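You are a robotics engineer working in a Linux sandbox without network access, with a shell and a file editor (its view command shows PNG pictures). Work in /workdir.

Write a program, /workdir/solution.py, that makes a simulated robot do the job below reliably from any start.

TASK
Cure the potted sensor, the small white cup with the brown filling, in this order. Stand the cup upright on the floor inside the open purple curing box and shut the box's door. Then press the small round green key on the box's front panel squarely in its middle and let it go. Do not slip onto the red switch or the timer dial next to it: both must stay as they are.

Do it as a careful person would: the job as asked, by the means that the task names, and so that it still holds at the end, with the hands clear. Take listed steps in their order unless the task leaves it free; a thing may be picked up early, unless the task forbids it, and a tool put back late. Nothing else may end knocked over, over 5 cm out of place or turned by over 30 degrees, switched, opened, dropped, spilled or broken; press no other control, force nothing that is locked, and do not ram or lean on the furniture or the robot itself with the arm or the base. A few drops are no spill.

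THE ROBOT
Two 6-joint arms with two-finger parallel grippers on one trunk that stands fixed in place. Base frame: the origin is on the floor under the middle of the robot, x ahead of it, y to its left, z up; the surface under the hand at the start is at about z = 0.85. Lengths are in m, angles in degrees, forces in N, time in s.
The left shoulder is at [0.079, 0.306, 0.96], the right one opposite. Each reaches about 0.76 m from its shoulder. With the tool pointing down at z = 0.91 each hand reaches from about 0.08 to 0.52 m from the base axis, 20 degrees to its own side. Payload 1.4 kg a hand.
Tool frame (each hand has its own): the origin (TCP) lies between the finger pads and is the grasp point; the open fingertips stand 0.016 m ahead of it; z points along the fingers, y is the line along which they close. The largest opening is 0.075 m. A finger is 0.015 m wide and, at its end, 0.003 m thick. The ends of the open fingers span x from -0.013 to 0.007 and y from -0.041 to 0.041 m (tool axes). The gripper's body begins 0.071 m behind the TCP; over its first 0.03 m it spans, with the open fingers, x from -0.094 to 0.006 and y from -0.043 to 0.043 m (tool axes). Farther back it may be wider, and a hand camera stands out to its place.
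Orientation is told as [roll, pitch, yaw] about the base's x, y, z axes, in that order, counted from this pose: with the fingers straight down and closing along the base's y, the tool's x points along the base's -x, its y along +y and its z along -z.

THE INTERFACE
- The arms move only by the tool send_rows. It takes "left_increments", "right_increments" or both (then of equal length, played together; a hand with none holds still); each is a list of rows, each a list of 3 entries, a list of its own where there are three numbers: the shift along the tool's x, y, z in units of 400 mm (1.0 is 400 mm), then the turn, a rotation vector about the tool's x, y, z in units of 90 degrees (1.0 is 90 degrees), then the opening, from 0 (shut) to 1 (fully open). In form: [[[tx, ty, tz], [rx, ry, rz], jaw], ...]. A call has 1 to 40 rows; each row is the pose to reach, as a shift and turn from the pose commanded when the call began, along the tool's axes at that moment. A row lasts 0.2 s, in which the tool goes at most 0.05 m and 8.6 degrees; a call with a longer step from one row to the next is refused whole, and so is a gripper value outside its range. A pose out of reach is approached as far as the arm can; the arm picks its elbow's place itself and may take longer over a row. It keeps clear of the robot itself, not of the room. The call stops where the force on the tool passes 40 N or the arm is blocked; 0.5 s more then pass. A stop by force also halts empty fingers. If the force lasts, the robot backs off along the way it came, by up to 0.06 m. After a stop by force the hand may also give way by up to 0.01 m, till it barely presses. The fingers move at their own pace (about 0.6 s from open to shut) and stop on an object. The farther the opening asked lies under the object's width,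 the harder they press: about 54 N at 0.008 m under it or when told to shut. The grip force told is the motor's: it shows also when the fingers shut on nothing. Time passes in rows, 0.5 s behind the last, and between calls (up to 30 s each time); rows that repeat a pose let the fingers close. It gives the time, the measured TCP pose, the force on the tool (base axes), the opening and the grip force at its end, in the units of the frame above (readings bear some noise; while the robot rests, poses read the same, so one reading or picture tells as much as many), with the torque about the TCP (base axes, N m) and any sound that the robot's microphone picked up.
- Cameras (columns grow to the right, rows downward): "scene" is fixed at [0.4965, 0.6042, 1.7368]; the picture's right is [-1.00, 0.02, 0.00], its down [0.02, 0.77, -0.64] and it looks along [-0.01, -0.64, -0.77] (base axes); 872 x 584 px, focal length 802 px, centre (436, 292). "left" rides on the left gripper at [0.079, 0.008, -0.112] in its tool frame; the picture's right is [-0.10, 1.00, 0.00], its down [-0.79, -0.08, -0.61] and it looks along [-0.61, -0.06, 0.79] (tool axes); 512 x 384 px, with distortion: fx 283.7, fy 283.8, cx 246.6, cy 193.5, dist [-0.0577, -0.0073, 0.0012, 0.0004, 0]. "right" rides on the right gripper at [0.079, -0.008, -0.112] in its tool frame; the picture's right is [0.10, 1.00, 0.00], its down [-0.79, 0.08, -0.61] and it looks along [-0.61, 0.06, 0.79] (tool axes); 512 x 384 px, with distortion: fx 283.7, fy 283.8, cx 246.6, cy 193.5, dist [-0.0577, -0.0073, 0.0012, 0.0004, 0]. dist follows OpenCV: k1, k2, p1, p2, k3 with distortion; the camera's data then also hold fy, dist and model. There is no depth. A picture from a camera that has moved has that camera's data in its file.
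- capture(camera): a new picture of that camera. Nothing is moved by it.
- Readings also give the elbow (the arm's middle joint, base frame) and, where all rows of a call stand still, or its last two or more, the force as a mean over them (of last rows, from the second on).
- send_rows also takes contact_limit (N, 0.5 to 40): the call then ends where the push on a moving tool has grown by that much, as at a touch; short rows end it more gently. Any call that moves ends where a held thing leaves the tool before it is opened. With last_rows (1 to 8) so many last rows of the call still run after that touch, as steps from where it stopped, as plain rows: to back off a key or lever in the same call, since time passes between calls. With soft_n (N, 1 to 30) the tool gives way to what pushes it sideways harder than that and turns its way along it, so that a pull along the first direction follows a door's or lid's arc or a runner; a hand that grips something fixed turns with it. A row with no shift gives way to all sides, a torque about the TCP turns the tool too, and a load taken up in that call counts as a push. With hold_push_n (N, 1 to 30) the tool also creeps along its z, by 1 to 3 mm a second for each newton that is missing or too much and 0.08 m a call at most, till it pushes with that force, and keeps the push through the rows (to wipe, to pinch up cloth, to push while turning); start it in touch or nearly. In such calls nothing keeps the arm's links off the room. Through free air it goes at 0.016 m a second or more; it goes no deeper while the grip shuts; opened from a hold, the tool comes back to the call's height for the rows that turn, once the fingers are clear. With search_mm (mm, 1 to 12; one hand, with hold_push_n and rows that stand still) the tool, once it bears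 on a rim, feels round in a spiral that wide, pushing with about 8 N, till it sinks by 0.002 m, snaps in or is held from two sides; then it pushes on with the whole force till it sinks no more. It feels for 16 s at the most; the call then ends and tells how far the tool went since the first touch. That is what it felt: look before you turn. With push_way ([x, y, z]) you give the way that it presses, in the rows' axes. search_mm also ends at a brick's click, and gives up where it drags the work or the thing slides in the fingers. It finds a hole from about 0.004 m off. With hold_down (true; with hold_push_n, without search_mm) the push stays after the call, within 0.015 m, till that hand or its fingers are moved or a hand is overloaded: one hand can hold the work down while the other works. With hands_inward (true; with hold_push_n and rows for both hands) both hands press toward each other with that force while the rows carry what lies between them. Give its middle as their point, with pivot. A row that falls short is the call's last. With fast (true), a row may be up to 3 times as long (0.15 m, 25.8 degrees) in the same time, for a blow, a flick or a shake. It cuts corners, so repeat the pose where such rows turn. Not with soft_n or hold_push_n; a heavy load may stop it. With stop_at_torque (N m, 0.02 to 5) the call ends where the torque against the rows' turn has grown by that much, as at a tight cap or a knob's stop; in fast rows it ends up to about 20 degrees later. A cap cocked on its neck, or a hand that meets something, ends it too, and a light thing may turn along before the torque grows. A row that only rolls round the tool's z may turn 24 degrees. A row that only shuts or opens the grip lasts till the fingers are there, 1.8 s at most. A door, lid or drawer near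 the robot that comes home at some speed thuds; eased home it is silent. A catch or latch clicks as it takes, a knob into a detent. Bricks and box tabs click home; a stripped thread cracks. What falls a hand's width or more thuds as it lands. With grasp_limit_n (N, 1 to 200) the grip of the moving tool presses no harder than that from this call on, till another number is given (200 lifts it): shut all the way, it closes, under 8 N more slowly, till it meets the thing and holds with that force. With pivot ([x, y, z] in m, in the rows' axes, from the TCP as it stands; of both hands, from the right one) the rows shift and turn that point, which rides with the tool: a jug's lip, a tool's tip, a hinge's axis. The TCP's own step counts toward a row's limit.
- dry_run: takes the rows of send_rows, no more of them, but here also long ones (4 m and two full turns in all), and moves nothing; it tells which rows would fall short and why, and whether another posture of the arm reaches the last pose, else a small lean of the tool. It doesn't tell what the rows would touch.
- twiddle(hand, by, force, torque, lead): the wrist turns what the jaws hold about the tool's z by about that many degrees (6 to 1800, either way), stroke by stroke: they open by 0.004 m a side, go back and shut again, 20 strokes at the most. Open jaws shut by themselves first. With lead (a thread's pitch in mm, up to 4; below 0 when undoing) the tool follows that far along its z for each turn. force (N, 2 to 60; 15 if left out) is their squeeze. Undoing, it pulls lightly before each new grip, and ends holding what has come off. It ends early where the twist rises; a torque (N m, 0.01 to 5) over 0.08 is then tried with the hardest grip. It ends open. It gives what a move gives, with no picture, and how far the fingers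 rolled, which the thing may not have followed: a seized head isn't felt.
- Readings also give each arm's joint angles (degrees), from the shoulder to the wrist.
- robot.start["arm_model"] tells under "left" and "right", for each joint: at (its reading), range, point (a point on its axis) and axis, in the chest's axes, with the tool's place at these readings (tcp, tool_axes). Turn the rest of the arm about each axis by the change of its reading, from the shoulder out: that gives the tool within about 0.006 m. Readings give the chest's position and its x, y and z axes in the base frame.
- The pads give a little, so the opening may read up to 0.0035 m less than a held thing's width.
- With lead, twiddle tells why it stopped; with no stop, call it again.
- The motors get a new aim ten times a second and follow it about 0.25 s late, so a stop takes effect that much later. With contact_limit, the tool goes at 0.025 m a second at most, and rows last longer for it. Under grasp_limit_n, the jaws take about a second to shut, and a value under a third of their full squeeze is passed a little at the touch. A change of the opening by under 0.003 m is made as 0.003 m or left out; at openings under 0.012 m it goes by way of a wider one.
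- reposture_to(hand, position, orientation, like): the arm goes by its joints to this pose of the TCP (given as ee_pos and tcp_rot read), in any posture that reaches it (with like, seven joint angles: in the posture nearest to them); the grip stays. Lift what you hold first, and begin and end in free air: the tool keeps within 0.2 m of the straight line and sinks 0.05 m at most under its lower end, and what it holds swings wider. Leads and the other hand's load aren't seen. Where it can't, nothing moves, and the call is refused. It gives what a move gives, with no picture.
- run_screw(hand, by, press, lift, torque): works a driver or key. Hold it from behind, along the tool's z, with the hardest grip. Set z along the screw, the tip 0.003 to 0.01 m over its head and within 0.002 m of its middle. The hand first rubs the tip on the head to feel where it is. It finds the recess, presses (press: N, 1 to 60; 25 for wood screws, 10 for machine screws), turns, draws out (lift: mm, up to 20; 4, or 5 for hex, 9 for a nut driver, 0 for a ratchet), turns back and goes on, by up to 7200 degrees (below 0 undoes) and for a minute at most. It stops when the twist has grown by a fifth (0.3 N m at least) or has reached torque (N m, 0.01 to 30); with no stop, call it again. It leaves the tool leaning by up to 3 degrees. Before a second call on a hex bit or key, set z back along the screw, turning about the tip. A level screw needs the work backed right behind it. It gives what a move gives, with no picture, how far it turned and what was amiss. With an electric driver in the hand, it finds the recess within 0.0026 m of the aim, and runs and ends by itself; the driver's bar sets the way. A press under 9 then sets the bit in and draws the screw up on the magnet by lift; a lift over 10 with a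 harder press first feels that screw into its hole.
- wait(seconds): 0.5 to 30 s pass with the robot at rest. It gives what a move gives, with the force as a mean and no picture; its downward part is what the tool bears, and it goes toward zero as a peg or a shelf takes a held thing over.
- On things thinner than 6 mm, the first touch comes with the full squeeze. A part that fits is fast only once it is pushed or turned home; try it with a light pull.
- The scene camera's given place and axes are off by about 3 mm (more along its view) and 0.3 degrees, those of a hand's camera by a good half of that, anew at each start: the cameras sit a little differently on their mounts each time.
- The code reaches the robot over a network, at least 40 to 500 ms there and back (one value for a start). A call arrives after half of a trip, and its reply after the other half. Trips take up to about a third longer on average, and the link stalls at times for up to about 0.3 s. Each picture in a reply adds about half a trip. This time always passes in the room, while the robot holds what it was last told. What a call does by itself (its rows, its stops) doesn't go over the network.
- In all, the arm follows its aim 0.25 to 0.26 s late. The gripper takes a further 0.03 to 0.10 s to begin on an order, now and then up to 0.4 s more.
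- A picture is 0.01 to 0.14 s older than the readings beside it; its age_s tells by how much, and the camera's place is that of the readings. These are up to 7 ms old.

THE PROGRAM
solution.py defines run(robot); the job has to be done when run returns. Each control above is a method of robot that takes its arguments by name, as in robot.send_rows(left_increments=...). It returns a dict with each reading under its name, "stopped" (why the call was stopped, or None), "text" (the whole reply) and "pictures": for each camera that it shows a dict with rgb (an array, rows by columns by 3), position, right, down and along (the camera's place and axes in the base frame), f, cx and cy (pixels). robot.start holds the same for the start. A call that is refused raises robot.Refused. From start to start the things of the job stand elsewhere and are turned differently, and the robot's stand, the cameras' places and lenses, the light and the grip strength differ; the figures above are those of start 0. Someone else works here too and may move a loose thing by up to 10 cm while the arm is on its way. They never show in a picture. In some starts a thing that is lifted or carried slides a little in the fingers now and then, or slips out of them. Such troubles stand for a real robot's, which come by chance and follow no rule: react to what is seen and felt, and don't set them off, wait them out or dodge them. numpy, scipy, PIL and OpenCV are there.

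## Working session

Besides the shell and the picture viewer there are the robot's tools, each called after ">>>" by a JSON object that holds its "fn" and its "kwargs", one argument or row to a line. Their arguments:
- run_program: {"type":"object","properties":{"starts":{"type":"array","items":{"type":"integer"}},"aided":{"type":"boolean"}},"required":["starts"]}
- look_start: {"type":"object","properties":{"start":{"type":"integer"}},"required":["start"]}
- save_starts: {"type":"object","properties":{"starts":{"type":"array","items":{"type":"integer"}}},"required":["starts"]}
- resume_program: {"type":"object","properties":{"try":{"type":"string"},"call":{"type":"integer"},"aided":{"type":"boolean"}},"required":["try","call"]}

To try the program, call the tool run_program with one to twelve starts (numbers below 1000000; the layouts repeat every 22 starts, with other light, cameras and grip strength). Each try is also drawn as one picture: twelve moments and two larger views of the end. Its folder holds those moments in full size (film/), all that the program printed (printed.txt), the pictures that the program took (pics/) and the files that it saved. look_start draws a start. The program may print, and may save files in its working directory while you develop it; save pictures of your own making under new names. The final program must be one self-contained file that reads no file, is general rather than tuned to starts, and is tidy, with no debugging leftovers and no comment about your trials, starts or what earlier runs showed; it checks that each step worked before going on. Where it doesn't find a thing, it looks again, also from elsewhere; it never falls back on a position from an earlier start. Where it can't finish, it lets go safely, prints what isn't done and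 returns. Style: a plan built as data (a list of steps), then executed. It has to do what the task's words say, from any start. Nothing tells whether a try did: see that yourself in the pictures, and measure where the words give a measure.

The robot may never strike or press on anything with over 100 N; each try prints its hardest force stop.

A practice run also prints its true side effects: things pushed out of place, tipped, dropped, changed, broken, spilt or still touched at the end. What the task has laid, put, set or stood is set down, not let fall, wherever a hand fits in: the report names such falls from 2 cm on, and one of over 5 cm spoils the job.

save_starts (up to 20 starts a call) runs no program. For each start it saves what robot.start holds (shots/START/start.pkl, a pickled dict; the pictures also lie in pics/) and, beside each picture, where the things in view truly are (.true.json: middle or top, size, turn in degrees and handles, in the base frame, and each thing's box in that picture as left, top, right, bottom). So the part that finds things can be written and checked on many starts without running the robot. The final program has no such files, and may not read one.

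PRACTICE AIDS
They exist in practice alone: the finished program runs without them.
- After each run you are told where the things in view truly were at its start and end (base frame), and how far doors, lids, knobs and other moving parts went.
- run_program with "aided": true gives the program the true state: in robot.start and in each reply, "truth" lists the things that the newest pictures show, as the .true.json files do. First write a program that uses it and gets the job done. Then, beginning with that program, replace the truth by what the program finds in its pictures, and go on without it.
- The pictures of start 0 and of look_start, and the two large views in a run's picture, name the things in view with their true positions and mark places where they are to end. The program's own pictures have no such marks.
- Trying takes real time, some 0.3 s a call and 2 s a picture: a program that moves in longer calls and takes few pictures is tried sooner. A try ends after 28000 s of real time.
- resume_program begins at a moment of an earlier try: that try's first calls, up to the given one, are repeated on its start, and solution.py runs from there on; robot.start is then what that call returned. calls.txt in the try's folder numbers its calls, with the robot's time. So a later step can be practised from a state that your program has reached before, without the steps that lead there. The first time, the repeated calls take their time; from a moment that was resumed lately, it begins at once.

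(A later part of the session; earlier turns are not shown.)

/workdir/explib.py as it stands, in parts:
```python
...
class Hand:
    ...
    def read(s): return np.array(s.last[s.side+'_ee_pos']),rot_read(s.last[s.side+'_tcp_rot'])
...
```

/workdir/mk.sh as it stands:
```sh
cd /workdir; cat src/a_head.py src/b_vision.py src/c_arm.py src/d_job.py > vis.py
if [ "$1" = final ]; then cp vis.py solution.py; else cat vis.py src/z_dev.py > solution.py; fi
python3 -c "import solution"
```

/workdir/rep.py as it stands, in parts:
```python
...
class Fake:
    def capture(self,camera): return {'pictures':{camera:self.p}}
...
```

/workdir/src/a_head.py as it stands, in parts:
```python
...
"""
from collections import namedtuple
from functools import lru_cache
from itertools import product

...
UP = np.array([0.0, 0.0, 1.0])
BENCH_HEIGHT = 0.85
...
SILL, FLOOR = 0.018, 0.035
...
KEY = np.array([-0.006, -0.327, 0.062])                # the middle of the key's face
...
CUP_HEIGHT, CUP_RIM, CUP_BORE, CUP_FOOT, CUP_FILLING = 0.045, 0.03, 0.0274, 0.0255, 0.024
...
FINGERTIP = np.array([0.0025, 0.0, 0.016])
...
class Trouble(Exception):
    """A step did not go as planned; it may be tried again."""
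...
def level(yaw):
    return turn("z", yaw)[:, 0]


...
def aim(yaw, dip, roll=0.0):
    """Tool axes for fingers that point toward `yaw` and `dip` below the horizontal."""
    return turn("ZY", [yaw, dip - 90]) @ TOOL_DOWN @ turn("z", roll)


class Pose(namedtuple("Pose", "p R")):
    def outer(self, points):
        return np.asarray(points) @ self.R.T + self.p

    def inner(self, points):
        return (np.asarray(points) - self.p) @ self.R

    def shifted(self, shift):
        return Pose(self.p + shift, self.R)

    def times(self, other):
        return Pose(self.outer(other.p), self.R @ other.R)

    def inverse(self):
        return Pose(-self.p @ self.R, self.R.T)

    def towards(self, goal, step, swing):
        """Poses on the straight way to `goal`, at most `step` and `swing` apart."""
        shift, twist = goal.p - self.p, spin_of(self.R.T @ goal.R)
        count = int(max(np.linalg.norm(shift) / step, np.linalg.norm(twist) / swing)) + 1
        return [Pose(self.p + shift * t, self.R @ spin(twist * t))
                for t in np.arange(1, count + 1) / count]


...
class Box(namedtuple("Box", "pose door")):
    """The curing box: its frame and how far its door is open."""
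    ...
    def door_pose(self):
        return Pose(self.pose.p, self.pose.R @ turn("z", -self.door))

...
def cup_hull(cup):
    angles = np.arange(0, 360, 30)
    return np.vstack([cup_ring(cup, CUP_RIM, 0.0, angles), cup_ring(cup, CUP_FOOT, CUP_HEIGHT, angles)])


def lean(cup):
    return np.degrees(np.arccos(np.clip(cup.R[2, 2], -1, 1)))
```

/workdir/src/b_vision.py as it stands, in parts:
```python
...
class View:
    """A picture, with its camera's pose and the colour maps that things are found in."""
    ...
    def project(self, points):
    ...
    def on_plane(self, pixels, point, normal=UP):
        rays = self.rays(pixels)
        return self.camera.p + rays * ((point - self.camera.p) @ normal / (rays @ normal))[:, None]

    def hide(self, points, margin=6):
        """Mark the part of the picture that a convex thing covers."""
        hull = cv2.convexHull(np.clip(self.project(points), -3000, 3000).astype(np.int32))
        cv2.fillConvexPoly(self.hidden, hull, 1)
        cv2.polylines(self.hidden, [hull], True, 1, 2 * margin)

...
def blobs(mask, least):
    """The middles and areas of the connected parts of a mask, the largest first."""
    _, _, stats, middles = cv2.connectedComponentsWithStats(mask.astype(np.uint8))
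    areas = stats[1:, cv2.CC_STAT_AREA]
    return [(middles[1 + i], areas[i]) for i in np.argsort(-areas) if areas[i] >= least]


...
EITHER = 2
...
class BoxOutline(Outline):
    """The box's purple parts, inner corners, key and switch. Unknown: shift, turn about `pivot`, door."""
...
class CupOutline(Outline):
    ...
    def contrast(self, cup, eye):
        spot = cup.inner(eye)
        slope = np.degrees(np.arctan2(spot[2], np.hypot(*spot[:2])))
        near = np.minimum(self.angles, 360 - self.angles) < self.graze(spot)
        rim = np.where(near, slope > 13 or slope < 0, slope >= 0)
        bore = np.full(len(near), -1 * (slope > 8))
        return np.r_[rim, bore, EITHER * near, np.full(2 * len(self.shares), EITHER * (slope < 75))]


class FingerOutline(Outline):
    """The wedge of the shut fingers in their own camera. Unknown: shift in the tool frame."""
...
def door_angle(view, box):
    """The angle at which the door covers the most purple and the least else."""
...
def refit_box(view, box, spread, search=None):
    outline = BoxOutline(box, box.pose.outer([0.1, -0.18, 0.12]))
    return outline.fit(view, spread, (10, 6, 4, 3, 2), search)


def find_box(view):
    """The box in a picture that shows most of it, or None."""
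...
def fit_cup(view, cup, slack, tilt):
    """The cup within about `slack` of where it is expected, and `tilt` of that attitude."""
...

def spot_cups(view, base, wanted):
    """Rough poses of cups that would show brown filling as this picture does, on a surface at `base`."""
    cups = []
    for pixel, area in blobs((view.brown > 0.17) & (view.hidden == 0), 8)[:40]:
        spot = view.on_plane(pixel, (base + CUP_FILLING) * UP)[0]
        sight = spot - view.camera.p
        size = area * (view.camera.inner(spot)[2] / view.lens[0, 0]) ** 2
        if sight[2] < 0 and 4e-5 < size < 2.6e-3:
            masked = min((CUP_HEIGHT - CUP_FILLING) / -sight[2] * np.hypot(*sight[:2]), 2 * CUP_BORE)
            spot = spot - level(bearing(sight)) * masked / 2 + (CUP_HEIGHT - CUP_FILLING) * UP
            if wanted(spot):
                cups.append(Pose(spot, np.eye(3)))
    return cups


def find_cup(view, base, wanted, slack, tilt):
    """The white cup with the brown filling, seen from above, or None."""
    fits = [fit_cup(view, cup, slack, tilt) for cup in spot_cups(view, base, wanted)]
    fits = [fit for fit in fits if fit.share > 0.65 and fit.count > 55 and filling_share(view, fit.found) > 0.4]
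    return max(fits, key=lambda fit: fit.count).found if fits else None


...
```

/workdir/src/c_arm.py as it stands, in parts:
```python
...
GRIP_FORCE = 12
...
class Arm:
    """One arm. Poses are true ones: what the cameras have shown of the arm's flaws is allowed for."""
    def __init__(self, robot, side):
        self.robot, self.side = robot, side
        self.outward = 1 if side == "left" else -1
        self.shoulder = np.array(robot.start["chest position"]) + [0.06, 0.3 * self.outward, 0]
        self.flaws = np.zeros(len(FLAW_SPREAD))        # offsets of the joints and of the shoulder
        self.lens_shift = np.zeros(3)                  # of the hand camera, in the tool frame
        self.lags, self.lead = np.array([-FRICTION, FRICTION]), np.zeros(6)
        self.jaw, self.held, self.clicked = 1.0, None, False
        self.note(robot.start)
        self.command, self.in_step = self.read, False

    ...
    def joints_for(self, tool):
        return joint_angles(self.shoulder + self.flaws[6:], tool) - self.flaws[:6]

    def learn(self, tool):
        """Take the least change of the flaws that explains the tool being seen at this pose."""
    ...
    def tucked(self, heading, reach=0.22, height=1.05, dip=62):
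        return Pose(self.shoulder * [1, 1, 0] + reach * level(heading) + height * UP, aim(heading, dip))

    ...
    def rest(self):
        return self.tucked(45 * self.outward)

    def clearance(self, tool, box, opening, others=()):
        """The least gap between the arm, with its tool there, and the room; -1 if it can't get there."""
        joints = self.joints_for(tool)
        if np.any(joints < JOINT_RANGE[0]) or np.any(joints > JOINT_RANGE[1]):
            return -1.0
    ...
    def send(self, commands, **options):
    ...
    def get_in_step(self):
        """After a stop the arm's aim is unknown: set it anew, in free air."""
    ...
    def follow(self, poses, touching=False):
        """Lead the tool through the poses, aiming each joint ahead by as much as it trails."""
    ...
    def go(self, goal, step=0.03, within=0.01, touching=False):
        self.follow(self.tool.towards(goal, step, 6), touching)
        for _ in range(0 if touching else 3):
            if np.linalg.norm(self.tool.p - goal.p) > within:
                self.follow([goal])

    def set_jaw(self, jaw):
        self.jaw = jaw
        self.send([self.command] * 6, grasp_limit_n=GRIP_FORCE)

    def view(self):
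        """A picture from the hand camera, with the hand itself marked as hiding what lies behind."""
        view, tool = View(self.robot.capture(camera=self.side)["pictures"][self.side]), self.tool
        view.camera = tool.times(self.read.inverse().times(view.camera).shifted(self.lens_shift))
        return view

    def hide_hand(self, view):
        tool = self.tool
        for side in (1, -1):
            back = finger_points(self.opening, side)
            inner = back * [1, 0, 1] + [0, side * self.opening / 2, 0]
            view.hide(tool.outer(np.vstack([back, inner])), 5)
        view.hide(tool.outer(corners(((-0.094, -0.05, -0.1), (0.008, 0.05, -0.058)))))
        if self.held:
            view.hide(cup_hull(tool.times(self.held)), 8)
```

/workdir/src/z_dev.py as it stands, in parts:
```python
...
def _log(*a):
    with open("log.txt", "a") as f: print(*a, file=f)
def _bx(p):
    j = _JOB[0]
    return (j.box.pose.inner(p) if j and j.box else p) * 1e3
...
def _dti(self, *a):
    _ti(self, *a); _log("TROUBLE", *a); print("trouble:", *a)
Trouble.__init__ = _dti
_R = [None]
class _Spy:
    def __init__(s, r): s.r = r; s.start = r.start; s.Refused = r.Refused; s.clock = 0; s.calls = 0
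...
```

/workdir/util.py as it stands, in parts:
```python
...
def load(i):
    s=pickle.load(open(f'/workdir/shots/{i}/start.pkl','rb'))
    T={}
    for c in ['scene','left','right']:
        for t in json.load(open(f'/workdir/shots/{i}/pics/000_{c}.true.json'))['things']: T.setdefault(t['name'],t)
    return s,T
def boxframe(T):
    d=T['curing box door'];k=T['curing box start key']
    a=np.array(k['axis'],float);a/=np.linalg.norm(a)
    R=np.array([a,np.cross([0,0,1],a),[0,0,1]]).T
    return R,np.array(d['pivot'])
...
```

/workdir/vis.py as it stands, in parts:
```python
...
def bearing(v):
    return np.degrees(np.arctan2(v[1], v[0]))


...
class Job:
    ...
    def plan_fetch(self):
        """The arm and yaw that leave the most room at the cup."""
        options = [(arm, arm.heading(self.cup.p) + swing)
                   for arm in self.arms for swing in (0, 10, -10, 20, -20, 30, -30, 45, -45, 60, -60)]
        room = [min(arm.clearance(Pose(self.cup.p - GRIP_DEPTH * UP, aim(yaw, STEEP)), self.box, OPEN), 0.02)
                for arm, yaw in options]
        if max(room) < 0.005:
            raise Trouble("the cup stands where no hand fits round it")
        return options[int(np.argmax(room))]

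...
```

```bash
cd /workdir; cp -r src src_v1; python3 - <<'E'
import re
p='src/a_head.py'; s=open(p).read()
s=s.replace("from collections import namedtuple","from collections import Counter, namedtuple").replace("from itertools import product","from itertools import dropwhile, product")
open(p,'w').write(s)
p='src/b_vision.py'; s=open(p).read()
s=s.replace("rim = np.where(near, slope > 13 or slope < 0, slope >= 0)","rim = EITHER * near if slope < 0.5 else 1 * (~near | (slope > 13))")
s=s.replace('''def spot_cups(view, base, wanted):
    """Rough poses of cups that would show brown filling as this picture does, on a surface at `base`."""
    cups = []
    for pixel, area in blobs((view.brown > 0.17) & (view.hidden == 0), 8)[:40]:
        spot = view.on_plane(pixel, (base + CUP_FILLING) * UP)[0]
''','''def spot_cups(view, wanted):
    """Rough poses of cups, on the bench or the box's floor, whose filling would show as a brown patch."""
    cups = []
    for (pixel, area), base in product(blobs((view.brown > 0.17) & (view.hidden == 0), 8)[:40], (0.0, FLOOR)):
        spot = view.on_plane(pixel, (BENCH_HEIGHT + base + CUP_FILLING) * UP)[0]
''')
s=s.replace('''def find_cup(view, base, wanted, slack, tilt):''','''def find_cup(view, wanted, slack, tilt):''').replace("spot_cups(view, base, wanted)]","spot_cups(view, wanted)]")
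open(p,'w').write(s)
p='src/c_arm.py'; s=open(p).read()
s=s.replace('''        self.jaw, self.held, self.clicked = 1.0, None, False
''','''        self.jaw, self.held, self.clicked = 1.0, None, False   # held: the cup's pose in the tool frame
''')
s=s.replace('''    def set_jaw(self, jaw):
        self.jaw = jaw
        self.send([self.command] * 6, grasp_limit_n=GRIP_FORCE)

    def view(self):
        """A picture from the hand camera, with the hand itself marked as hiding what lies behind."""
''','''    def set_jaw(self, jaw):
        if jaw != self.jaw:
            self.jaw = jaw
            self.send([self.command] * 6, grasp_limit_n=GRIP_FORCE)

    @property
    def grips_cup(self):
        return self.jaw == 0 and 0.048 < self.opening < 0.066

    def view(self):
''')
s=s.replace('''    def hide_hand(self, view):
        tool = self.tool
''','''    def place_lens(self):
        """Measure where the camera sits on the hand, by the shut fingers that it sees."""
        fingers = FingerOutline(self.tool).fit(self.view(), [0.002] * 3, (8, 5, 3, 2, 2))
        if fingers.share > 0.6:
            self.lens_shift = self.lens_shift - fingers.found

    def hide_hand(self, view):
        """Mark what the hand and its load hide in a picture from its camera."""
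        tool = self.tool
''')
s=s.replace("view.hide(tool.outer(np.vstack([back, inner])), 5)","view.hide(tool.outer(np.vstack([back, inner])), 7)")
open(p,'w').write(s)
E
cat > src/d_job.py <<'E'

# --------------------------------------------------------------------------------------- job

OPEN = 0.075
GRIP_DEPTH = 0.007                                     # of the tool under the cup's rim
STEEP, FLAT = 45.0, 31.0                               # dips of the fingers: to fetch, and to load
LANE = -0.088                                          # x of the free strip of bench along the box
CARRY, HOVER = 0.026, 0.011                            # of the cup's foot over bench and box floor
DEEP_ENOUGH = 0.054                                    # least x of the cup's middle in the box
PUSH_HEIGHT = 0.218                                    # on the door's frame, above its handle
SIGHTINGS = [(0.075, 0.095, 60), (0.11, 0.1, 62), (0.14, 0.12, 66), (0.18, 0.12, 60)]  # back, up, dip

Loading = namedtuple("Loading", "arm x y yaw dip")


class Job:
    def __init__(self, robot):
        self.robot = robot
        self.arms = [Arm(robot, "right"), Arm(robot, "left")]
        self.box = self.loading = None
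        self.cup, self.seen = None, False              # its last known pose; whether it was seen there
        self.latched = self.started = False

    # Looking

    def scene(self):
        return View(self.robot.capture(camera="scene")["pictures"]["scene"])

    def outlooks(self):
        """Pictures of the bench from more and more places."""
        yield self.scene()
        self.rest_arms()
        yield self.scene()
        for arm in self.arms:
            for heading in (25, -10, -35):
                self.travel(arm, arm.tucked(heading * arm.outward, 0.32, 1.15, 56))
                view = arm.view()
                arm.hide_hand(view)
                yield view
            self.travel(arm, arm.tucked(70 * arm.outward))
            yield self.scene()

    def look(self, arm, wide=False):
        """A picture from the hand; the box in it tells where the hand truly is."""
        view = arm.view()
        arm.hide_hand(view)
        outline = BoxOutline(self.box, arm.tool.p)
        if wide:
            fit = outline.fit(view, [0.012] * 3 + [4] * 3 + [2], (8, 5, 3, 2, 2),
                              (55, [-5, 0, 5], [0.94, 1, 1.06]))
        else:
            fit = outline.fit(view, [0.003] * 3 + [0.8] * 3 + [0.7], (6, 4, 3, 2, 2), (14, [0], [1]))
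        view.placed = fit.count > (110 if wide else 50) and fit.share > 0.5
        if view.placed:
            correction = self.box.pose.times(fit.found.pose.inverse())
            arm.learn(correction.times(arm.tool))
            view.camera = correction.times(view.camera)
        return view

    def take_bearings(self, arm):
        """Measure an arm against the whole front of the box."""
        for back, height in ((-0.15, 0.13), (-0.19, 0.17)):
            spot = self.box.pose.outer([back, -0.22, height])
            self.travel(arm, self.clearest(arm, [Pose(spot, aim(arm.heading(spot) + swing, 42))
                                                 for swing in (0, -10, 10, -20, 20)]))
            if self.look(arm, wide=True).placed and self.look(arm).placed:
                return
        raise Trouble(f"the {arm.side} camera does not find the box")

    def in_box(self, point):
        x, y, z = self.box.pose.inner(point)
        return SILL < x < 0.24 and -0.25 < y < 0 and z > CUP_HEIGHT + FLOOR / 2

    def on_bench(self, point):
        x, y, z = self.box.pose.inner(point)
        return -0.3 < x < 0.25 and -0.85 < y < 0.2 and (x < 0 or y < -0.36) and z < CUP_HEIGHT + FLOOR / 2

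    def standing(self, point):
        """The pose of a cup that stands under this point, on the bench or in the box."""
        x, y, _ = self.box.pose.inner(point)
        return Pose(self.box.pose.outer([x, y, CUP_HEIGHT + FLOOR * self.in_box(point)]), np.eye(3))

    def cup_in(self, view, slack, tilt):
        return find_cup(view, lambda rim: self.on_bench(rim) or self.in_box(rim), slack, tilt)

    def search_cup(self):
        for view in self.outlooks():
            from_hand = view.distortion.any()
            cup = self.cup_in(view, 0.025, 3) if from_hand else self.cup_in(view, 0.008, 0.3)
            if cup:
                return self.standing(view.on_plane(view.project(cup.p), self.standing(cup.p).p)[0])
        raise Trouble("no upright cup is to be seen")

    def measure_door(self):
        view = self.scene()
        fit = refit_box(view, Box(self.box.pose, door_angle(view, self.box)), [0.01] * 3 + [0.3] * 3 + [5])
        self.box = Box(self.box.pose, max(fit.found.door, 0.0))

    # Moving

    def cup_blocks(self):
        if self.cup is None:
            return []
        hull = self.box.pose.inner(cup_hull(self.cup))
        return [(hull.min(0), hull.max(0))]

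    def clearest(self, arm, poses, enough=0.025):
        """Of the poses, the first with enough room round the arm, else the one with the most."""
        room = [min(arm.clearance(pose, self.box, arm.opening), enough) for pose in poses]
        if max(room) < 0.003:
            raise Trouble(f"the {arm.side} arm can't get there")
        return poses[int(np.argmax(room))]

    def room_along(self, arm, poses, opening, others=()):
        way = [step for start, end in zip(poses, poses[1:]) for step in start.towards(end, 0.02, 6)]
        return min(arm.clearance(pose, self.box, opening, others) for pose in way)

    def free_way(self, arm, goal):
        """The poses to pass on the shortest way that leaves room round the arm."""
        start, opening, cups = arm.tool, arm.opening, self.cup_blocks()
        leave, come = ([[], [pose.shifted(-0.07 * pose.R[:, 2])], [pose.shifted(0.08 * UP)],
                        [arm.tucked(arm.heading(pose.p))]] for pose in (start, goal))
        ways = sorted((first + last for first in leave for last in come), key=lambda way: np.linalg.norm(
            np.diff([pose.p for pose in [start, *way, goal]], axis=0), axis=1).sum())
        wanted = min(0.03, *(0.8 * arm.clearance(pose, self.box, opening, cups) for pose in (start, goal)))
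        room = []
        for way in ways:
            room.append(self.room_along(arm, [start, *way, goal], opening, cups))
            if room[-1] >= max(wanted, -0.01):
                break
        if max(room) < max(min(0.002, wanted), -0.01):
            raise Trouble(f"there is no free way for the {arm.side} arm")
        return ways[int(np.argmax(room))]

    def travel(self, arm, goal, within=0.01):
        """Move the empty hand to a pose, straight or round what stands in the way."""
        for pose in self.free_way(arm, goal) if self.box else []:
            arm.go(pose)
        arm.go(goal, within=within)

    def rest_arms(self, busy=None):
        for arm in self.arms:
            if arm is not busy and not arm.rests:
                self.travel(arm, arm.rest)

    def ready_to_grasp(self, arm):
        self.rest_arms(arm)
        arm.set_jaw(1.0)
        if not arm.flaws.any():
            self.take_bearings(arm)

    def way_out(self, tool):
        """The poses by which the open hand leaves the cup, and the box if it is in there."""
        back = tool.shifted(-0.035 * tool.R[:, 2])
        x, y, _ = self.box.pose.inner(back.p)
        if x > -0.04 and -0.25 < y < 0:
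            return [back, back.shifted(-(x + 0.07) * self.box.pose.R[:, 0])]
        return [back, tool.shifted(-0.06 * tool.R[:, 2])]

    def back_out(self, arm):
        for pose in self.way_out(arm.tool):
            arm.go(pose, 0.012)

    # Handling the cup

    def grasp(self, arm, axes):
        """Close in on the cup with the tool at this attitude, and grip it."""
        self.ready_to_grasp(arm)
        self.seen = False
        offset = -0.045 * axes[:, 2] + 0.035 * UP
        for _ in range(3):
            self.travel(arm, Pose(self.cup.p + offset, axes), within=0.003)
            fit = fit_cup(self.look(arm), self.cup, 0.015, 2)
            if fit.share < 0.7 or fit.count < 40:
                raise Trouble("the cup is not in front of the hand")
            self.cup = fit.found
            if abs(arm.tool.inner(self.cup.p)[1]) < 0.005:
                break
        arm.go(Pose(self.cup.p - GRIP_DEPTH * UP, axes), step=0.012, within=0.003)
        arm.held = arm.tool.inverse().times(self.cup)
        arm.set_jaw(0.0)
        self.check_grip(arm)

    def check_grip(self, arm):
        if not arm.grips_cup:
            raise Trouble("the cup is not in the hand")

    def watch_cup(self, arm):
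        """See how the cup sits in the fingers now."""
        view = self.look(arm)
        view.hidden[:] = 0
        held, arm.held = arm.held, None
        arm.hide_hand(view)
        fit = fit_cup(view, arm.tool.times(held), 0.008, 5)
        arm.held = arm.tool.inverse().times(fit.found) if fit.share > 0.6 and fit.count > 22 else held

    def holding(self, arm, x, y, z, axes):
        """The tool's pose that has the held cup's foot at x, y of the box, and its lowest point at z."""
        cup = Pose(np.zeros(3), axes).times(arm.held)
        foot = cup.outer([0, 0, -CUP_HEIGHT])
        return Pose(self.box.pose.outer([x, y, z]) - [foot[0], foot[1], cup_hull(cup)[:, 2].min()], axes)

    def carry(self, arm, x, y, z, axes, step=0.02, within=0.004):
        arm.go(self.holding(arm, x, y, z, axes), step, within)
        self.check_grip(arm)
        self.watch_cup(arm)

    def set_down(self, arm, x, y, z, axes):
        arm.go(self.holding(arm, x, y, z - 0.003, axes), 0.004, touching=True)
        self.let_go(arm)

    def let_go(self, arm):
        self.cup, arm.held = self.standing(arm.tool.outer(arm.held.p)), None
        arm.set_jaw(1.0)
        self.back_out(arm)

    def plan_loading(self, arms):
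        """The arm, place and attitude that leave the widest margins, to the box and to its doorway."""
        def margin(loading, whole):
            arm, x, y, yaw, dip = loading
            start, end, down = (Pose(self.box.pose.outer([depth, y, FLOOR + lift + CUP_HEIGHT - GRIP_DEPTH]),
                                     aim(yaw, dip)) for depth, lift in ((LANE, HOVER), (x, HOVER), (x, 0)))
            least = min(0.7 * (x - DEEP_ENOUGH), (arm.joints_for(end)[2] - 10) / 1000)
            if whole:
                return min(least, self.room_along(arm, [start, end], 0.06),
                           self.room_along(arm, [down, *self.way_out(down)], OPEN))
            if least < 0.006:
                return least
            return min(least, arm.clearance(end, self.box, 0.06), arm.clearance(down, self.box, OPEN))

        options = [Loading(arm, x, y, arm.heading(self.box.pose.outer([x, y, 0])) + swing, dip)
                   for arm, x, y, swing, dip in product(arms, np.arange(0.064, 0.085, 0.004),
                                                        np.arange(-0.19, -0.125, 0.01), range(-15, 16, 5), [FLAT - 4])]
        options = sorted(options, key=lambda loading: -margin(loading, False))[:30]
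        best = max(options, key=lambda loading: margin(loading, True))
        if margin(best, True) < 0.002:
            raise Trouble("no arm can carry the cup into the box")
        return best

    def plan_grasp(self):
        """The arm and yaw that leave the most room at the cup."""
        if self.cup_at_door():
            return self.loading.arm, self.loading.yaw
        options = [(arm, arm.heading(self.cup.p) + swing)
                   for swing in (0, 10, -10, 20, -20, 30, -30, 45, -45, 60, -60) for arm in self.arms]
        room = [min(arm.clearance(Pose(self.cup.p - GRIP_DEPTH * UP, aim(yaw, STEEP)), self.box, OPEN), 0.02)
                for arm, yaw in options]
        if max(room) < 0.005:
            raise Trouble("the cup stands where no hand fits round it")
        return options[int(np.argmax(room))]

    def recover(self):
        """After trouble: put down what is held, and draw the hands back into free air."""
        for arm in self.arms:
            arm.get_in_step()
            if arm.held and arm.grips_cup:
                x, y, z = self.box.pose.inner(arm.tool.times(arm.held).outer([0, 0, -CUP_HEIGHT]))
                inside = x > SILL + CUP_FOOT and -0.25 < y < 0
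                if not inside and y > -0.42:
                    x = LANE
                    self.carry(arm, x, y, z, arm.tool.R)
                self.set_down(arm, x, y, FLOOR * inside, arm.tool.R)
            elif arm.held:
                self.let_go(arm)
            elif self.box and arm.clearance(arm.tool, self.box, arm.opening, self.cup_blocks()) < 0.02:
                self.back_out(arm)
        if self.box:
            self.measure_door()

    # The steps, and their checks

    def survey(self):
        for arm in self.arms:
            if arm.jaw:
                arm.set_jaw(0.0)
                arm.go(arm.tool.shifted(0.1 * UP))
                arm.place_lens()
        self.box = next(filter(None, map(find_box, self.outlooks())), None)
        if self.box is None:
            raise Trouble("the box is not to be seen")
        self.rest_arms()
        for arm in self.arms:
            arm.get_in_step()
        self.box = find_box(self.scene()) or self.box
        self.loading = self.plan_loading(self.arms)

    def box_found(self):
        return self.loading is not None

    def sight_cup(self):
        """Look into the cup from close above, where it was last known or where a search shows it."""
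        self.cup = expected = self.cup or self.search_cup()
        try:
            arm, yaw = self.plan_grasp()
            self.ready_to_grasp(arm)
            self.travel(arm, self.clearest(arm, [Pose(expected.p - back * level(yaw) + up * UP, aim(yaw, dip))
                                                 for back, up, dip in SIGHTINGS]))
        finally:
            self.cup = None
        self.cup = self.cup_in(self.look(arm), 0.02, 2)
        self.seen = self.cup is not None and np.linalg.norm(self.cup.p - expected.p) < 0.035

    def cup_seen(self):
        return self.seen and lean(self.cup) < 12

    def fetch_cup(self):
        arm, yaw = self.plan_grasp()
        axes = aim(yaw, STEEP)
        self.grasp(arm, axes)
        x, y, _ = self.box.pose.inner(self.cup.p)
        self.carry(arm, x, y, CARRY, axes, 0.01)
        self.carry(arm, LANE, np.clip(y, -0.42, -0.1), CARRY, axes)
        y = self.loading.y
        axes = aim(0.6 * arm.heading(self.box.pose.outer([LANE, y, 0])) + 0.4 * self.box.yaw, STEEP)
        self.carry(arm, LANE, y, CARRY, axes)
        self.set_down(arm, LANE, y, 0.0, axes)

    def cup_at_door(self):
        spot = self.box.pose.inner(self.cup.p)
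        return self.in_box(self.cup.p) or np.linalg.norm(spot[:2] - [LANE, self.loading.y]) < 0.025

    def load_cup(self):
        arm, x, y, yaw, dip = self.loading = self.plan_loading([self.loading.arm])
        inside, height = self.in_box(self.cup.p), FLOOR + HOVER
        self.grasp(arm, aim(yaw, dip if inside else FLAT))
        self.carry(arm, *self.box.pose.inner(self.cup.p)[:2], height, aim(yaw, dip), 0.012)
        if not inside:
            self.carry(arm, -0.02, y, height, aim(yaw, dip), within=0.002)
        axes = self.clearest(arm, [self.holding(arm, x, y, height, aim(yaw, dip - less)) for less in (0, 2, 4, 6)],
                             0.009).R
        self.carry(arm, x, y, height, axes, 0.012, within=0.003)
        self.set_down(arm, x, y, FLOOR, axes)

    def cup_in_box(self):
        return self.in_box(self.cup.p) and self.box.pose.inner(self.cup.p)[0] > DEEP_ENOUGH

    def door_stroke(self, arm, blend, dip, reach):
        """The poses in which this arm's fingertips push the door as far as they can, by door angle."""
        stroke = {}
        for angle in np.r_[np.arange(self.box.door + 9, 4, -3), 3]:
            door = Box(self.box.pose, angle).door_pose
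            spot, inward = door.outer([0, -reach, PUSH_HEIGHT]), door.R[:, 0]
            axes = aim((1 - blend) * arm.heading(spot) + blend * (self.box.yaw - angle), dip)
            pose = Pose(spot - axes @ FINGERTIP, axes)
            if arm.clearance(pose.shifted(-0.012 * inward), Box(self.box.pose, min(angle, self.box.door)), 0.0) < 0.007:
                break
            stroke[angle] = pose
        return stroke

    def push_until_click(self, arm, pose, way, step, most, hardest):
        """Push on from a pose, step by step, till one step past a click or till it gets too hard."""
        start = arm.force
        for depth in np.arange(step, most, step):
            clicked = arm.clicked
            arm.follow([pose.shifted(depth * way)], touching=True)
            if clicked or (start - arm.force) @ way > hardest:
                break

    def shut_door(self):
        """Push the door shut, or as far as one arm can."""
        styles = product((0.205, 0.228), (8, -6), (0.4, 0.55, 0.3), self.arms)
        arm, stroke = max(((arm, self.door_stroke(arm, blend, dip, reach)) for reach, dip, blend, arm in styles),
                          key=lambda option: len(option[1]))
        if len(stroke) < 3:
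            raise Trouble("no arm reaches the door")
        poses, angle = list(stroke.values()), min(stroke)
        inward = Box(self.box.pose, angle).door_pose.R[:, 0]
        self.rest_arms(arm)
        arm.set_jaw(0.0)
        self.travel(arm, poses[0].shifted(-0.03 * poses[0].R[:, 2]))
        self.look(arm, wide=True)
        arm.go(poses[0], within=0.004)
        arm.clicked = False
        try:
            arm.follow(poses[1:], touching=True)
            if angle < 4:
                self.push_until_click(arm, poses[-1], inward, 0.003, 0.04, 30)
        finally:
            self.latched |= arm.clicked
        arm.go(arm.tool.shifted(-0.025 * inward - 0.04 * arm.tool.R[:, 2]), 0.015)
        self.box = Box(self.box.pose, angle)
        self.rest_arms()
        self.measure_door()

    def door_shut(self):
        return self.box.door < (5 if self.latched else 1.5)

    def press_key(self):
        def poised(gap):
            return Pose(key - gap * inward - axes @ FINGERTIP, axes)

        self.box = Box(self.box.pose, 0.0)
        key, inward, axes = self.box.pose.outer(KEY), self.box.pose.R[:, 0], aim(self.box.yaw, 8, -90)
        arm = max(self.arms, key=lambda arm: min(arm.clearance(poised(0.02), self.box, 0.0), 0.008))
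        self.rest_arms(arm)
        arm.set_jaw(0.0)
        self.travel(arm, poised(0.09).shifted(0.03 * UP))
        if not self.look(arm, wide=True).placed:
            raise Trouble("the panel is not to be seen")
        arm.go(poised(0.04), within=0.004)
        view = self.look(arm)
        key, display = find_key(view, self.box), read_display(view, self.box)
        if key is None:
            raise Trouble("the green key is not to be seen")
        for gap in (0.02, 0.009, 0.007, 0.005):
            arm.go(poised(gap), 0.008, within=0.001)
            view = self.look(arm)
            aside = np.linalg.norm(np.cross(arm.tool.outer(FINGERTIP) - key, inward))
            if gap < 0.01 and view.placed and aside < 0.0015:
                break
        if aside > 0.003 or not view.placed:
            raise Trouble("the fingertips are not lined up with the key")
        arm.clicked = False
        try:
            self.push_until_click(arm, poised(0.003), inward, 0.002, 0.03, 25)
        finally:
            self.started = arm.clicked
        arm.go(poised(0.04), 0.015)
        self.started |= np.nanmean(np.abs(read_display(self.look(arm), self.box) - display)) > 0.12

    def cure_started(self):
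        return self.started

    def hands_clear(self):
        return all(arm.rests for arm in self.arms)

    def attempt(self, action):
        """Carry out an action, and tell whether it went without trouble."""
        try:
            action(self)
        except (Trouble, self.robot.Refused) as trouble:
            print("Trouble:", trouble)
            return False
        return True


Step = namedtuple("Step", "what do done tries")

PLAN = [
    Step("find the curing box", Job.survey, Job.box_found, 2),
    Step("see where the cup stands", Job.sight_cup, Job.cup_seen, 30),
    Step("bring the cup in front of the box", Job.fetch_cup, Job.cup_at_door, 8),
    Step("stand the cup in the box", Job.load_cup, Job.cup_in_box, 8),
    Step("shut the door", Job.shut_door, Job.door_shut, 5),
    Step("press the start key", Job.press_key, Job.cure_started, 3),
    Step("take the hands away", Job.rest_arms, Job.hands_clear, 3),
]


def run(robot):
    """Work on the first step whose check fails, till all hold or that step has had its tries."""
    job, tries = Job(robot), Counter()
    while pending := list(dropwhile(lambda step: step.done(job), PLAN)):
        step = pending[0]
        if tries[step] == step.tries:
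            job.attempt(Job.recover)
            job.attempt(Job.rest_arms)
            print("Not done:", "; ".join(step.what for step in pending))
            return
        tries[step] += 1
        if not job.attempt(step.do):
            job.attempt(Job.recover)
    print("The cup is in the shut box, and the start key was pressed.")
E
python3 - <<'E'
p='/workdir/src/c_arm.py'; s=open(p).read()
s=s.replace('''        return self.tucked(45 * self.outward)
''','''        return self.tucked(45 * self.outward)

    @property
    def rests(self):
        return np.linalg.norm(self.tool.p - self.rest.p) < 0.04
''')
open(p,'w').write(s)
p='/workdir/src/z_dev.py'; s=open(p).read()
s=s.replace('_log("TROUBLE", *a); print("trouble:", *a)','_log("TROUBLE", *a)')
s=s.replace('''_R = [None]
''','''_rd = read_display
def read_display(view, box):
    r = _rd(view, box)
    _log("   display", "%.2f" % np.isnan(r).mean(), "%.3f" % np.nanmean(r), "change %.3f" % np.nanmean(np.abs(r - _DISP[0])) if _DISP else ""); _DISP[:] = [r]
    return r
_DISP = []
_fk = find_key
def find_key(view, box):
    r = _fk(view, box); _log("   key", None if r is None else _bx(r)); return r
_R = [None]
''')
open(p,'w').write(s)
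E
sh mk.sh; cat t3.py; cat t_scene.py
```

```text
import time
from util import *
from vis import *
np.set_printoptions(precision=3,suppress=True,linewidth=150)
s,T=load(9);R,o=boxframe(T)
class Fake: start=s
j=Job(Fake())
for d in (90.,70,60.,55,50.,45):
    j.box=Box(Pose(o,R),d);t=time.time()
    print(d,[(arm.side,r,dip,bl,int(min(st))) for r,dip,bl,arm in product((0.205, 0.228), (8, -6), (0.4, 0.55, 0.3), j.arms) for st in [j.door_stroke(arm,bl,dip,r)] if len(st)>3],time.time()-t)
a=j.arms[0];print(a.joints_for(a.tucked(0,.3,1.15,60)))
import sys,time
from util import load,boxframe,crop,save
from vis import *
np.set_printoptions(precision=1,suppress=True)
for i in range(int(sys.argv[1]),int(sys.argv[2])):
    s,T=load(i);R,o=boxframe(T);t=time.time()
    v=View(s['pictures']['scene']);b=find_box(v)
    if b is None: print(i,'no box');continue
    f=refit_box(v,b,[0.02,0.02,0.001,0.01,0.01,5,5]);t1=time.time()-t
    true=Pose(o,R);c=np.array([0.05,-0.15,0])
    want=lambda p:-0.45<b.pose.inner(p)[0]<0.3 and abs(b.pose.inner(p)[1]+0.2)<0.7
    cs=spot_cups(v,0.85,want);fs=[fit_cup(v,x,0.008,0.3) for x in cs]
    cup=find_cup(v,0.85,want,0.008,0.3);tc=np.array(T['potted sensor cup']['centre'])*[1,1,0]+[0,0,0.895]
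    print(i,(b.pose.outer(c)-true.outer(c))*1e3,'%.1f %.1f'%(b.yaw-bearing(R[:,0]),b.door),f.count,'%.2f'%f.share,'cup',None if cup is None else (b.pose.inner(cup.p)-true.inner(tc))*1e3,[(x.count,round(x.share,2),round(float(filling_share(v,x.found)),1)) for x in fs if x.count>35],'%.1f %.1f'%(t1,time.time()-t-t1))
```

```bash
cd /workdir; python3 - <<'E'
p='/workdir/src/d_job.py'; s=open(p).read()
s=s.replace('''        self.cup = expected = self.cup or self.search_cup()
''','''        self.seen = False
        self.cup = expected = self.cup or self.search_cup()
''')
s=s.replace("for swing in (0, 10, -10, 20, -20, 30, -30, 45, -45, 60, -60) for arm in self.arms]","for arm in self.arms for swing in (0, 10, -10, 20, -20, 30, -30, 45, -45, 60, -60)]")
open(p,'w').write(s)
E
sh mk.sh
cat > t3.py <<'E'
import time
from util import *
from vis import *
np.set_printoptions(precision=3,suppress=True,linewidth=150)
for i in (0,1,5,9):
    s,T=load(i);R,o=boxframe(T)
    class Fake: start=s
    j=Job(Fake());j.box=Box(Pose(o,R),90.);t=time.time()
    j.loading=L=j.plan_loading(j.arms);print(i,L.arm.side,np.round(L[1:],3),time.time()-t)
    for x,z in ((LANE,.045),(.04,.08),(.07,.08)):
        p=j.box.pose.outer([x,L.y,z])
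        print('   ',np.array([L.arm.clearance(Pose(p-b*level(L.yaw)+u*UP,aim(L.yaw,d)),j.box,OPEN) for b,u,d in SIGHTINGS]))
    p=j.box.pose.outer([.045,L.y,.08]);ax=aim(L.yaw,L.dip);print('  ready in box',L.arm.clearance(Pose(p-.045*ax[:,2]+.035*UP,ax),j.box,OPEN))
a=j.arms[0];print(a.joints_for(a.tucked(0,.32,1.15,56)))
E
python3 t3.py
cat > t_scene.py <<'E'
import sys,time
from util import load,boxframe,crop,save
from vis import *
np.set_printoptions(precision=1,suppress=True)
for i in range(int(sys.argv[1]),int(sys.argv[2])):
    s,T=load(i);R,o=boxframe(T);t=time.time()
    class Fake: start=s
    j=Job(Fake())
    v=View(s['pictures']['scene']);b=j.box=find_box(v)
    if b is None: print(i,'no box');continue
    f=refit_box(v,b,[0.02,0.02,0.001,0.01,0.01,5,5]);t1=time.time()-t
    true=Pose(o,R);c=np.array([0.05,-0.15,0])
    cup=j.cup_in(v,0.008,0.3);tc=np.array(T['potted sensor cup']['centre'])*[1,1,0]+[0,0,0.895]
    print(i,(b.pose.outer(c)-true.outer(c))*1e3,'%.1f %.1f'%(b.yaw-bearing(R[:,0]),b.door),f.count,'%.2f'%f.share,'cup',None if cup is None else (b.pose.inner(cup.p)-true.inner(tc))*1e3,true.inner(tc)[:2]*1e3, v.distortion.any())
E
python3 t_scene.py 0 22
```

```text
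0 left [  0.072  -0.18  -14.64   27.   ] 0.5913453102111816
    [0.078 0.071 0.065 0.061]
    [-1.    -1.    -1.     0.054]
    [-1. -1. -1. -1.]
  ready in box 0.005432125293292383
1 right [ 0.068 -0.15  20.107 27.   ] 0.4457676410675049
    [0.078 0.078 0.078 0.078]
    [-1. -1. -1. -1.]
    [-1. -1. -1. -1.]
  ready in box -0.0014501033222748157
5 right [ 0.072 -0.15  15.505 27.   ] 0.8270909786224365
    [0.078 0.078 0.078 0.078]
    [-1.    -1.    -1.     0.078]
    [-1. -1. -1. -1.]
  ready in box 0.004361916614696964
9 right [  0.068  -0.15  -25.872  27.   ] 0.5995547771453857
    [0.078 0.078 0.078 0.078]
    [-1.    -1.    -1.     0.078]
    [-1.    -1.    -1.     0.055]
  ready in box -0.0001985919486568559
[ 0.    90.059 53.55  92.509  0.     0.   ]
0 [-5.  -6.4  0. ] 0.1 89.7 664 0.72 cup [ 1.  -1.5 -0.4] [ -45. -448.] False
1 [6.9 6.  0. ] 0.2 90.1 872 0.83 cup None [-155. -544.] False
2 [-1. -4.  0.] 0.1 90.0 674 0.67 cup [ 0.9 -0.3 -0.6] [-155. -517.] False
3 [0.3 6.3 0. ] 0.4 89.8 586 0.57 cup [ 1.2 -1.1 -1.7] [ -17. -485.] False
4 [2.4 1.1 0. ] 0.2 89.8 683 0.65 cup [ 0.9  0.6 -0.7] [ -78. -500.] False
5 [-9.4 -4.5  0. ] -0.2 89.1 744 0.71 cup [ 3.9 -0.3 -2.3] [ -82. -500.] False
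6 [-3.7  8.4  0. ] 0.1 89.6 753 0.72 cup [ 2.1  0.3 -0.9] [ -42. -549.] False
7 [ 5.2 19.9  0. ] -0.2 90.7 670 0.61 cup [-1.6 -8.6  0.1] [-167. -484.] False
8 [ 0.7 -8.7  0. ] 0.1 90.0 610 0.58 cup [ 0.6 -4.  -2.2] [  -9. -495.] False
9 [-0.8  5.8  0. ] 0.3 90.2 835 0.84 cup [ 0.7  1.5 -1.8] [ -17.  -434.2] False
10 [ 0.6 -1.7  0. ] 0.2 89.8 683 0.68 cup [ 0.1 -2.8 -0.3] [-170. -599.] False
11 [5.  5.8 0. ] 0.2 88.7 716 0.67 cup [ 1.5 -2.3 -2.1] [ -23. -448.] False
12 [ 4.2 -1.5  0. ] 0.2 90.1 587 0.56 cup [ 1.8 -1.6 -1.9] [ -59. -446.] False
13 [6.9 8.4 0. ] -0.4 91.2 770 0.70 cup [-0.8 -5.7  0.5] [ -67. -420.] False
14 [-9.4  7.6  0. ] -0.0 90.3 609 0.78 cup [-2.7 -0.8 -1.2] [ -55. -438.] False
15 [ 2.4 -4.6  0. ] 0.1 89.7 576 0.58 cup [-1.7  0.9 -1.3] [-115. -520.] False
16 [-5.9  5.7  0. ] 0.1 90.0 652 0.72 cup [ 0.6 -1.  -1. ] [ -52. -393.] False
17 [-2.5 -0.2  0. ] 0.0 89.6 667 0.66 cup [ 1.9 -2.6  0.1] [-192. -603.] False
18 [-2.  -1.6  0. ] -0.2 89.0 437 0.70 cup [ 1.5  2.5 -0.9] [ -45. -410.] False
19 [-3.1 -1.2  0. ] 0.2 89.8 612 0.61 cup [ 1.7 -1.2  0.1] [ -35. -413.] False
20 [3.7 5.  0. ] -0.3 89.4 804 0.77 cup [ 1.5 -5.3 -0. ] [-104. -534.] False
21 [-1.7  2.1  0. ] -0.1 89.7 535 0.53 cup [ 2.7 -0.3  0.7] [-201. -460.] False
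```

```bash
cd /workdir; python3 - <<'E'
p='/workdir/src/d_job.py'; s=open(p).read()
s=s.replace("SIGHTINGS = [(0.075, 0.095, 60), (0.11, 0.1, 62), (0.14, 0.12, 66), (0.18, 0.12, 60)]  # back, up, dip","SIGHTINGS = [(0.075, 0.095, 60), (0.12, 0.11, 52), (0.16, 0.13, 48), (0.2, 0.14, 46)]  # back, up, dip")
s=s.replace('''        offset = -0.045 * axes[:, 2] + 0.035 * UP
        for _ in range(3):
            self.travel(arm, Pose(self.cup.p + offset, axes), within=0.003)
''','''        for _ in range(3):
            self.travel(arm, self.clearest(arm, [Pose(self.cup.p - back * axes[:, 2] + 0.03 * UP, axes)
                                                 for back in (0.045, 0.07, 0.1)], 0.015), within=0.003)
''')
open(p,'w').write(s)
s=open('t3.py').read()
s=s.replace("L.arm.clearance(Pose(p-.045*ax[:,2]+.035*UP,ax),j.box,OPEN))","np.array([L.arm.clearance(Pose(p-b*ax[:,2]+.03*UP,ax),j.box,OPEN) for b in (.045,.07,.1)]))")
open('t3.py','w').write(s)
E
sh mk.sh; python3 t3.py
```

```text
0 left [  0.072  -0.18  -14.64   27.   ] 0.5133223533630371
    [0.078 0.067 0.061 0.063]
    [-1.     0.058  0.057  0.049]
    [-1.    -1.     0.057  0.049]
  ready in box [0.006 0.027 0.049]
1 right [ 0.068 -0.15  20.107 27.   ] 0.4438669681549072
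    [0.078 0.078 0.078 0.078]
    [-1.    -1.     0.078  0.078]
    [-1.    -1.     0.049  0.078]
  ready in box [0.002 0.019 0.03 ]
5 right [ 0.072 -0.15  15.505 27.   ] 0.7454478740692139
    [0.078 0.078 0.078 0.078]
    [-1.    -1.     0.078  0.078]
    [-1.    -1.     0.058  0.078]
  ready in box [0.005 0.024 0.038]
9 right [  0.068  -0.15  -25.872  27.   ] 0.6891965866088867
    [0.078 0.078 0.078 0.078]
    [-1.     0.039  0.078  0.078]
    [-1.    -1.     0.051  0.078]
  ready in box [0.002 0.02  0.031]
[ 0.    90.059 53.55  92.509  0.     0.   ]
```

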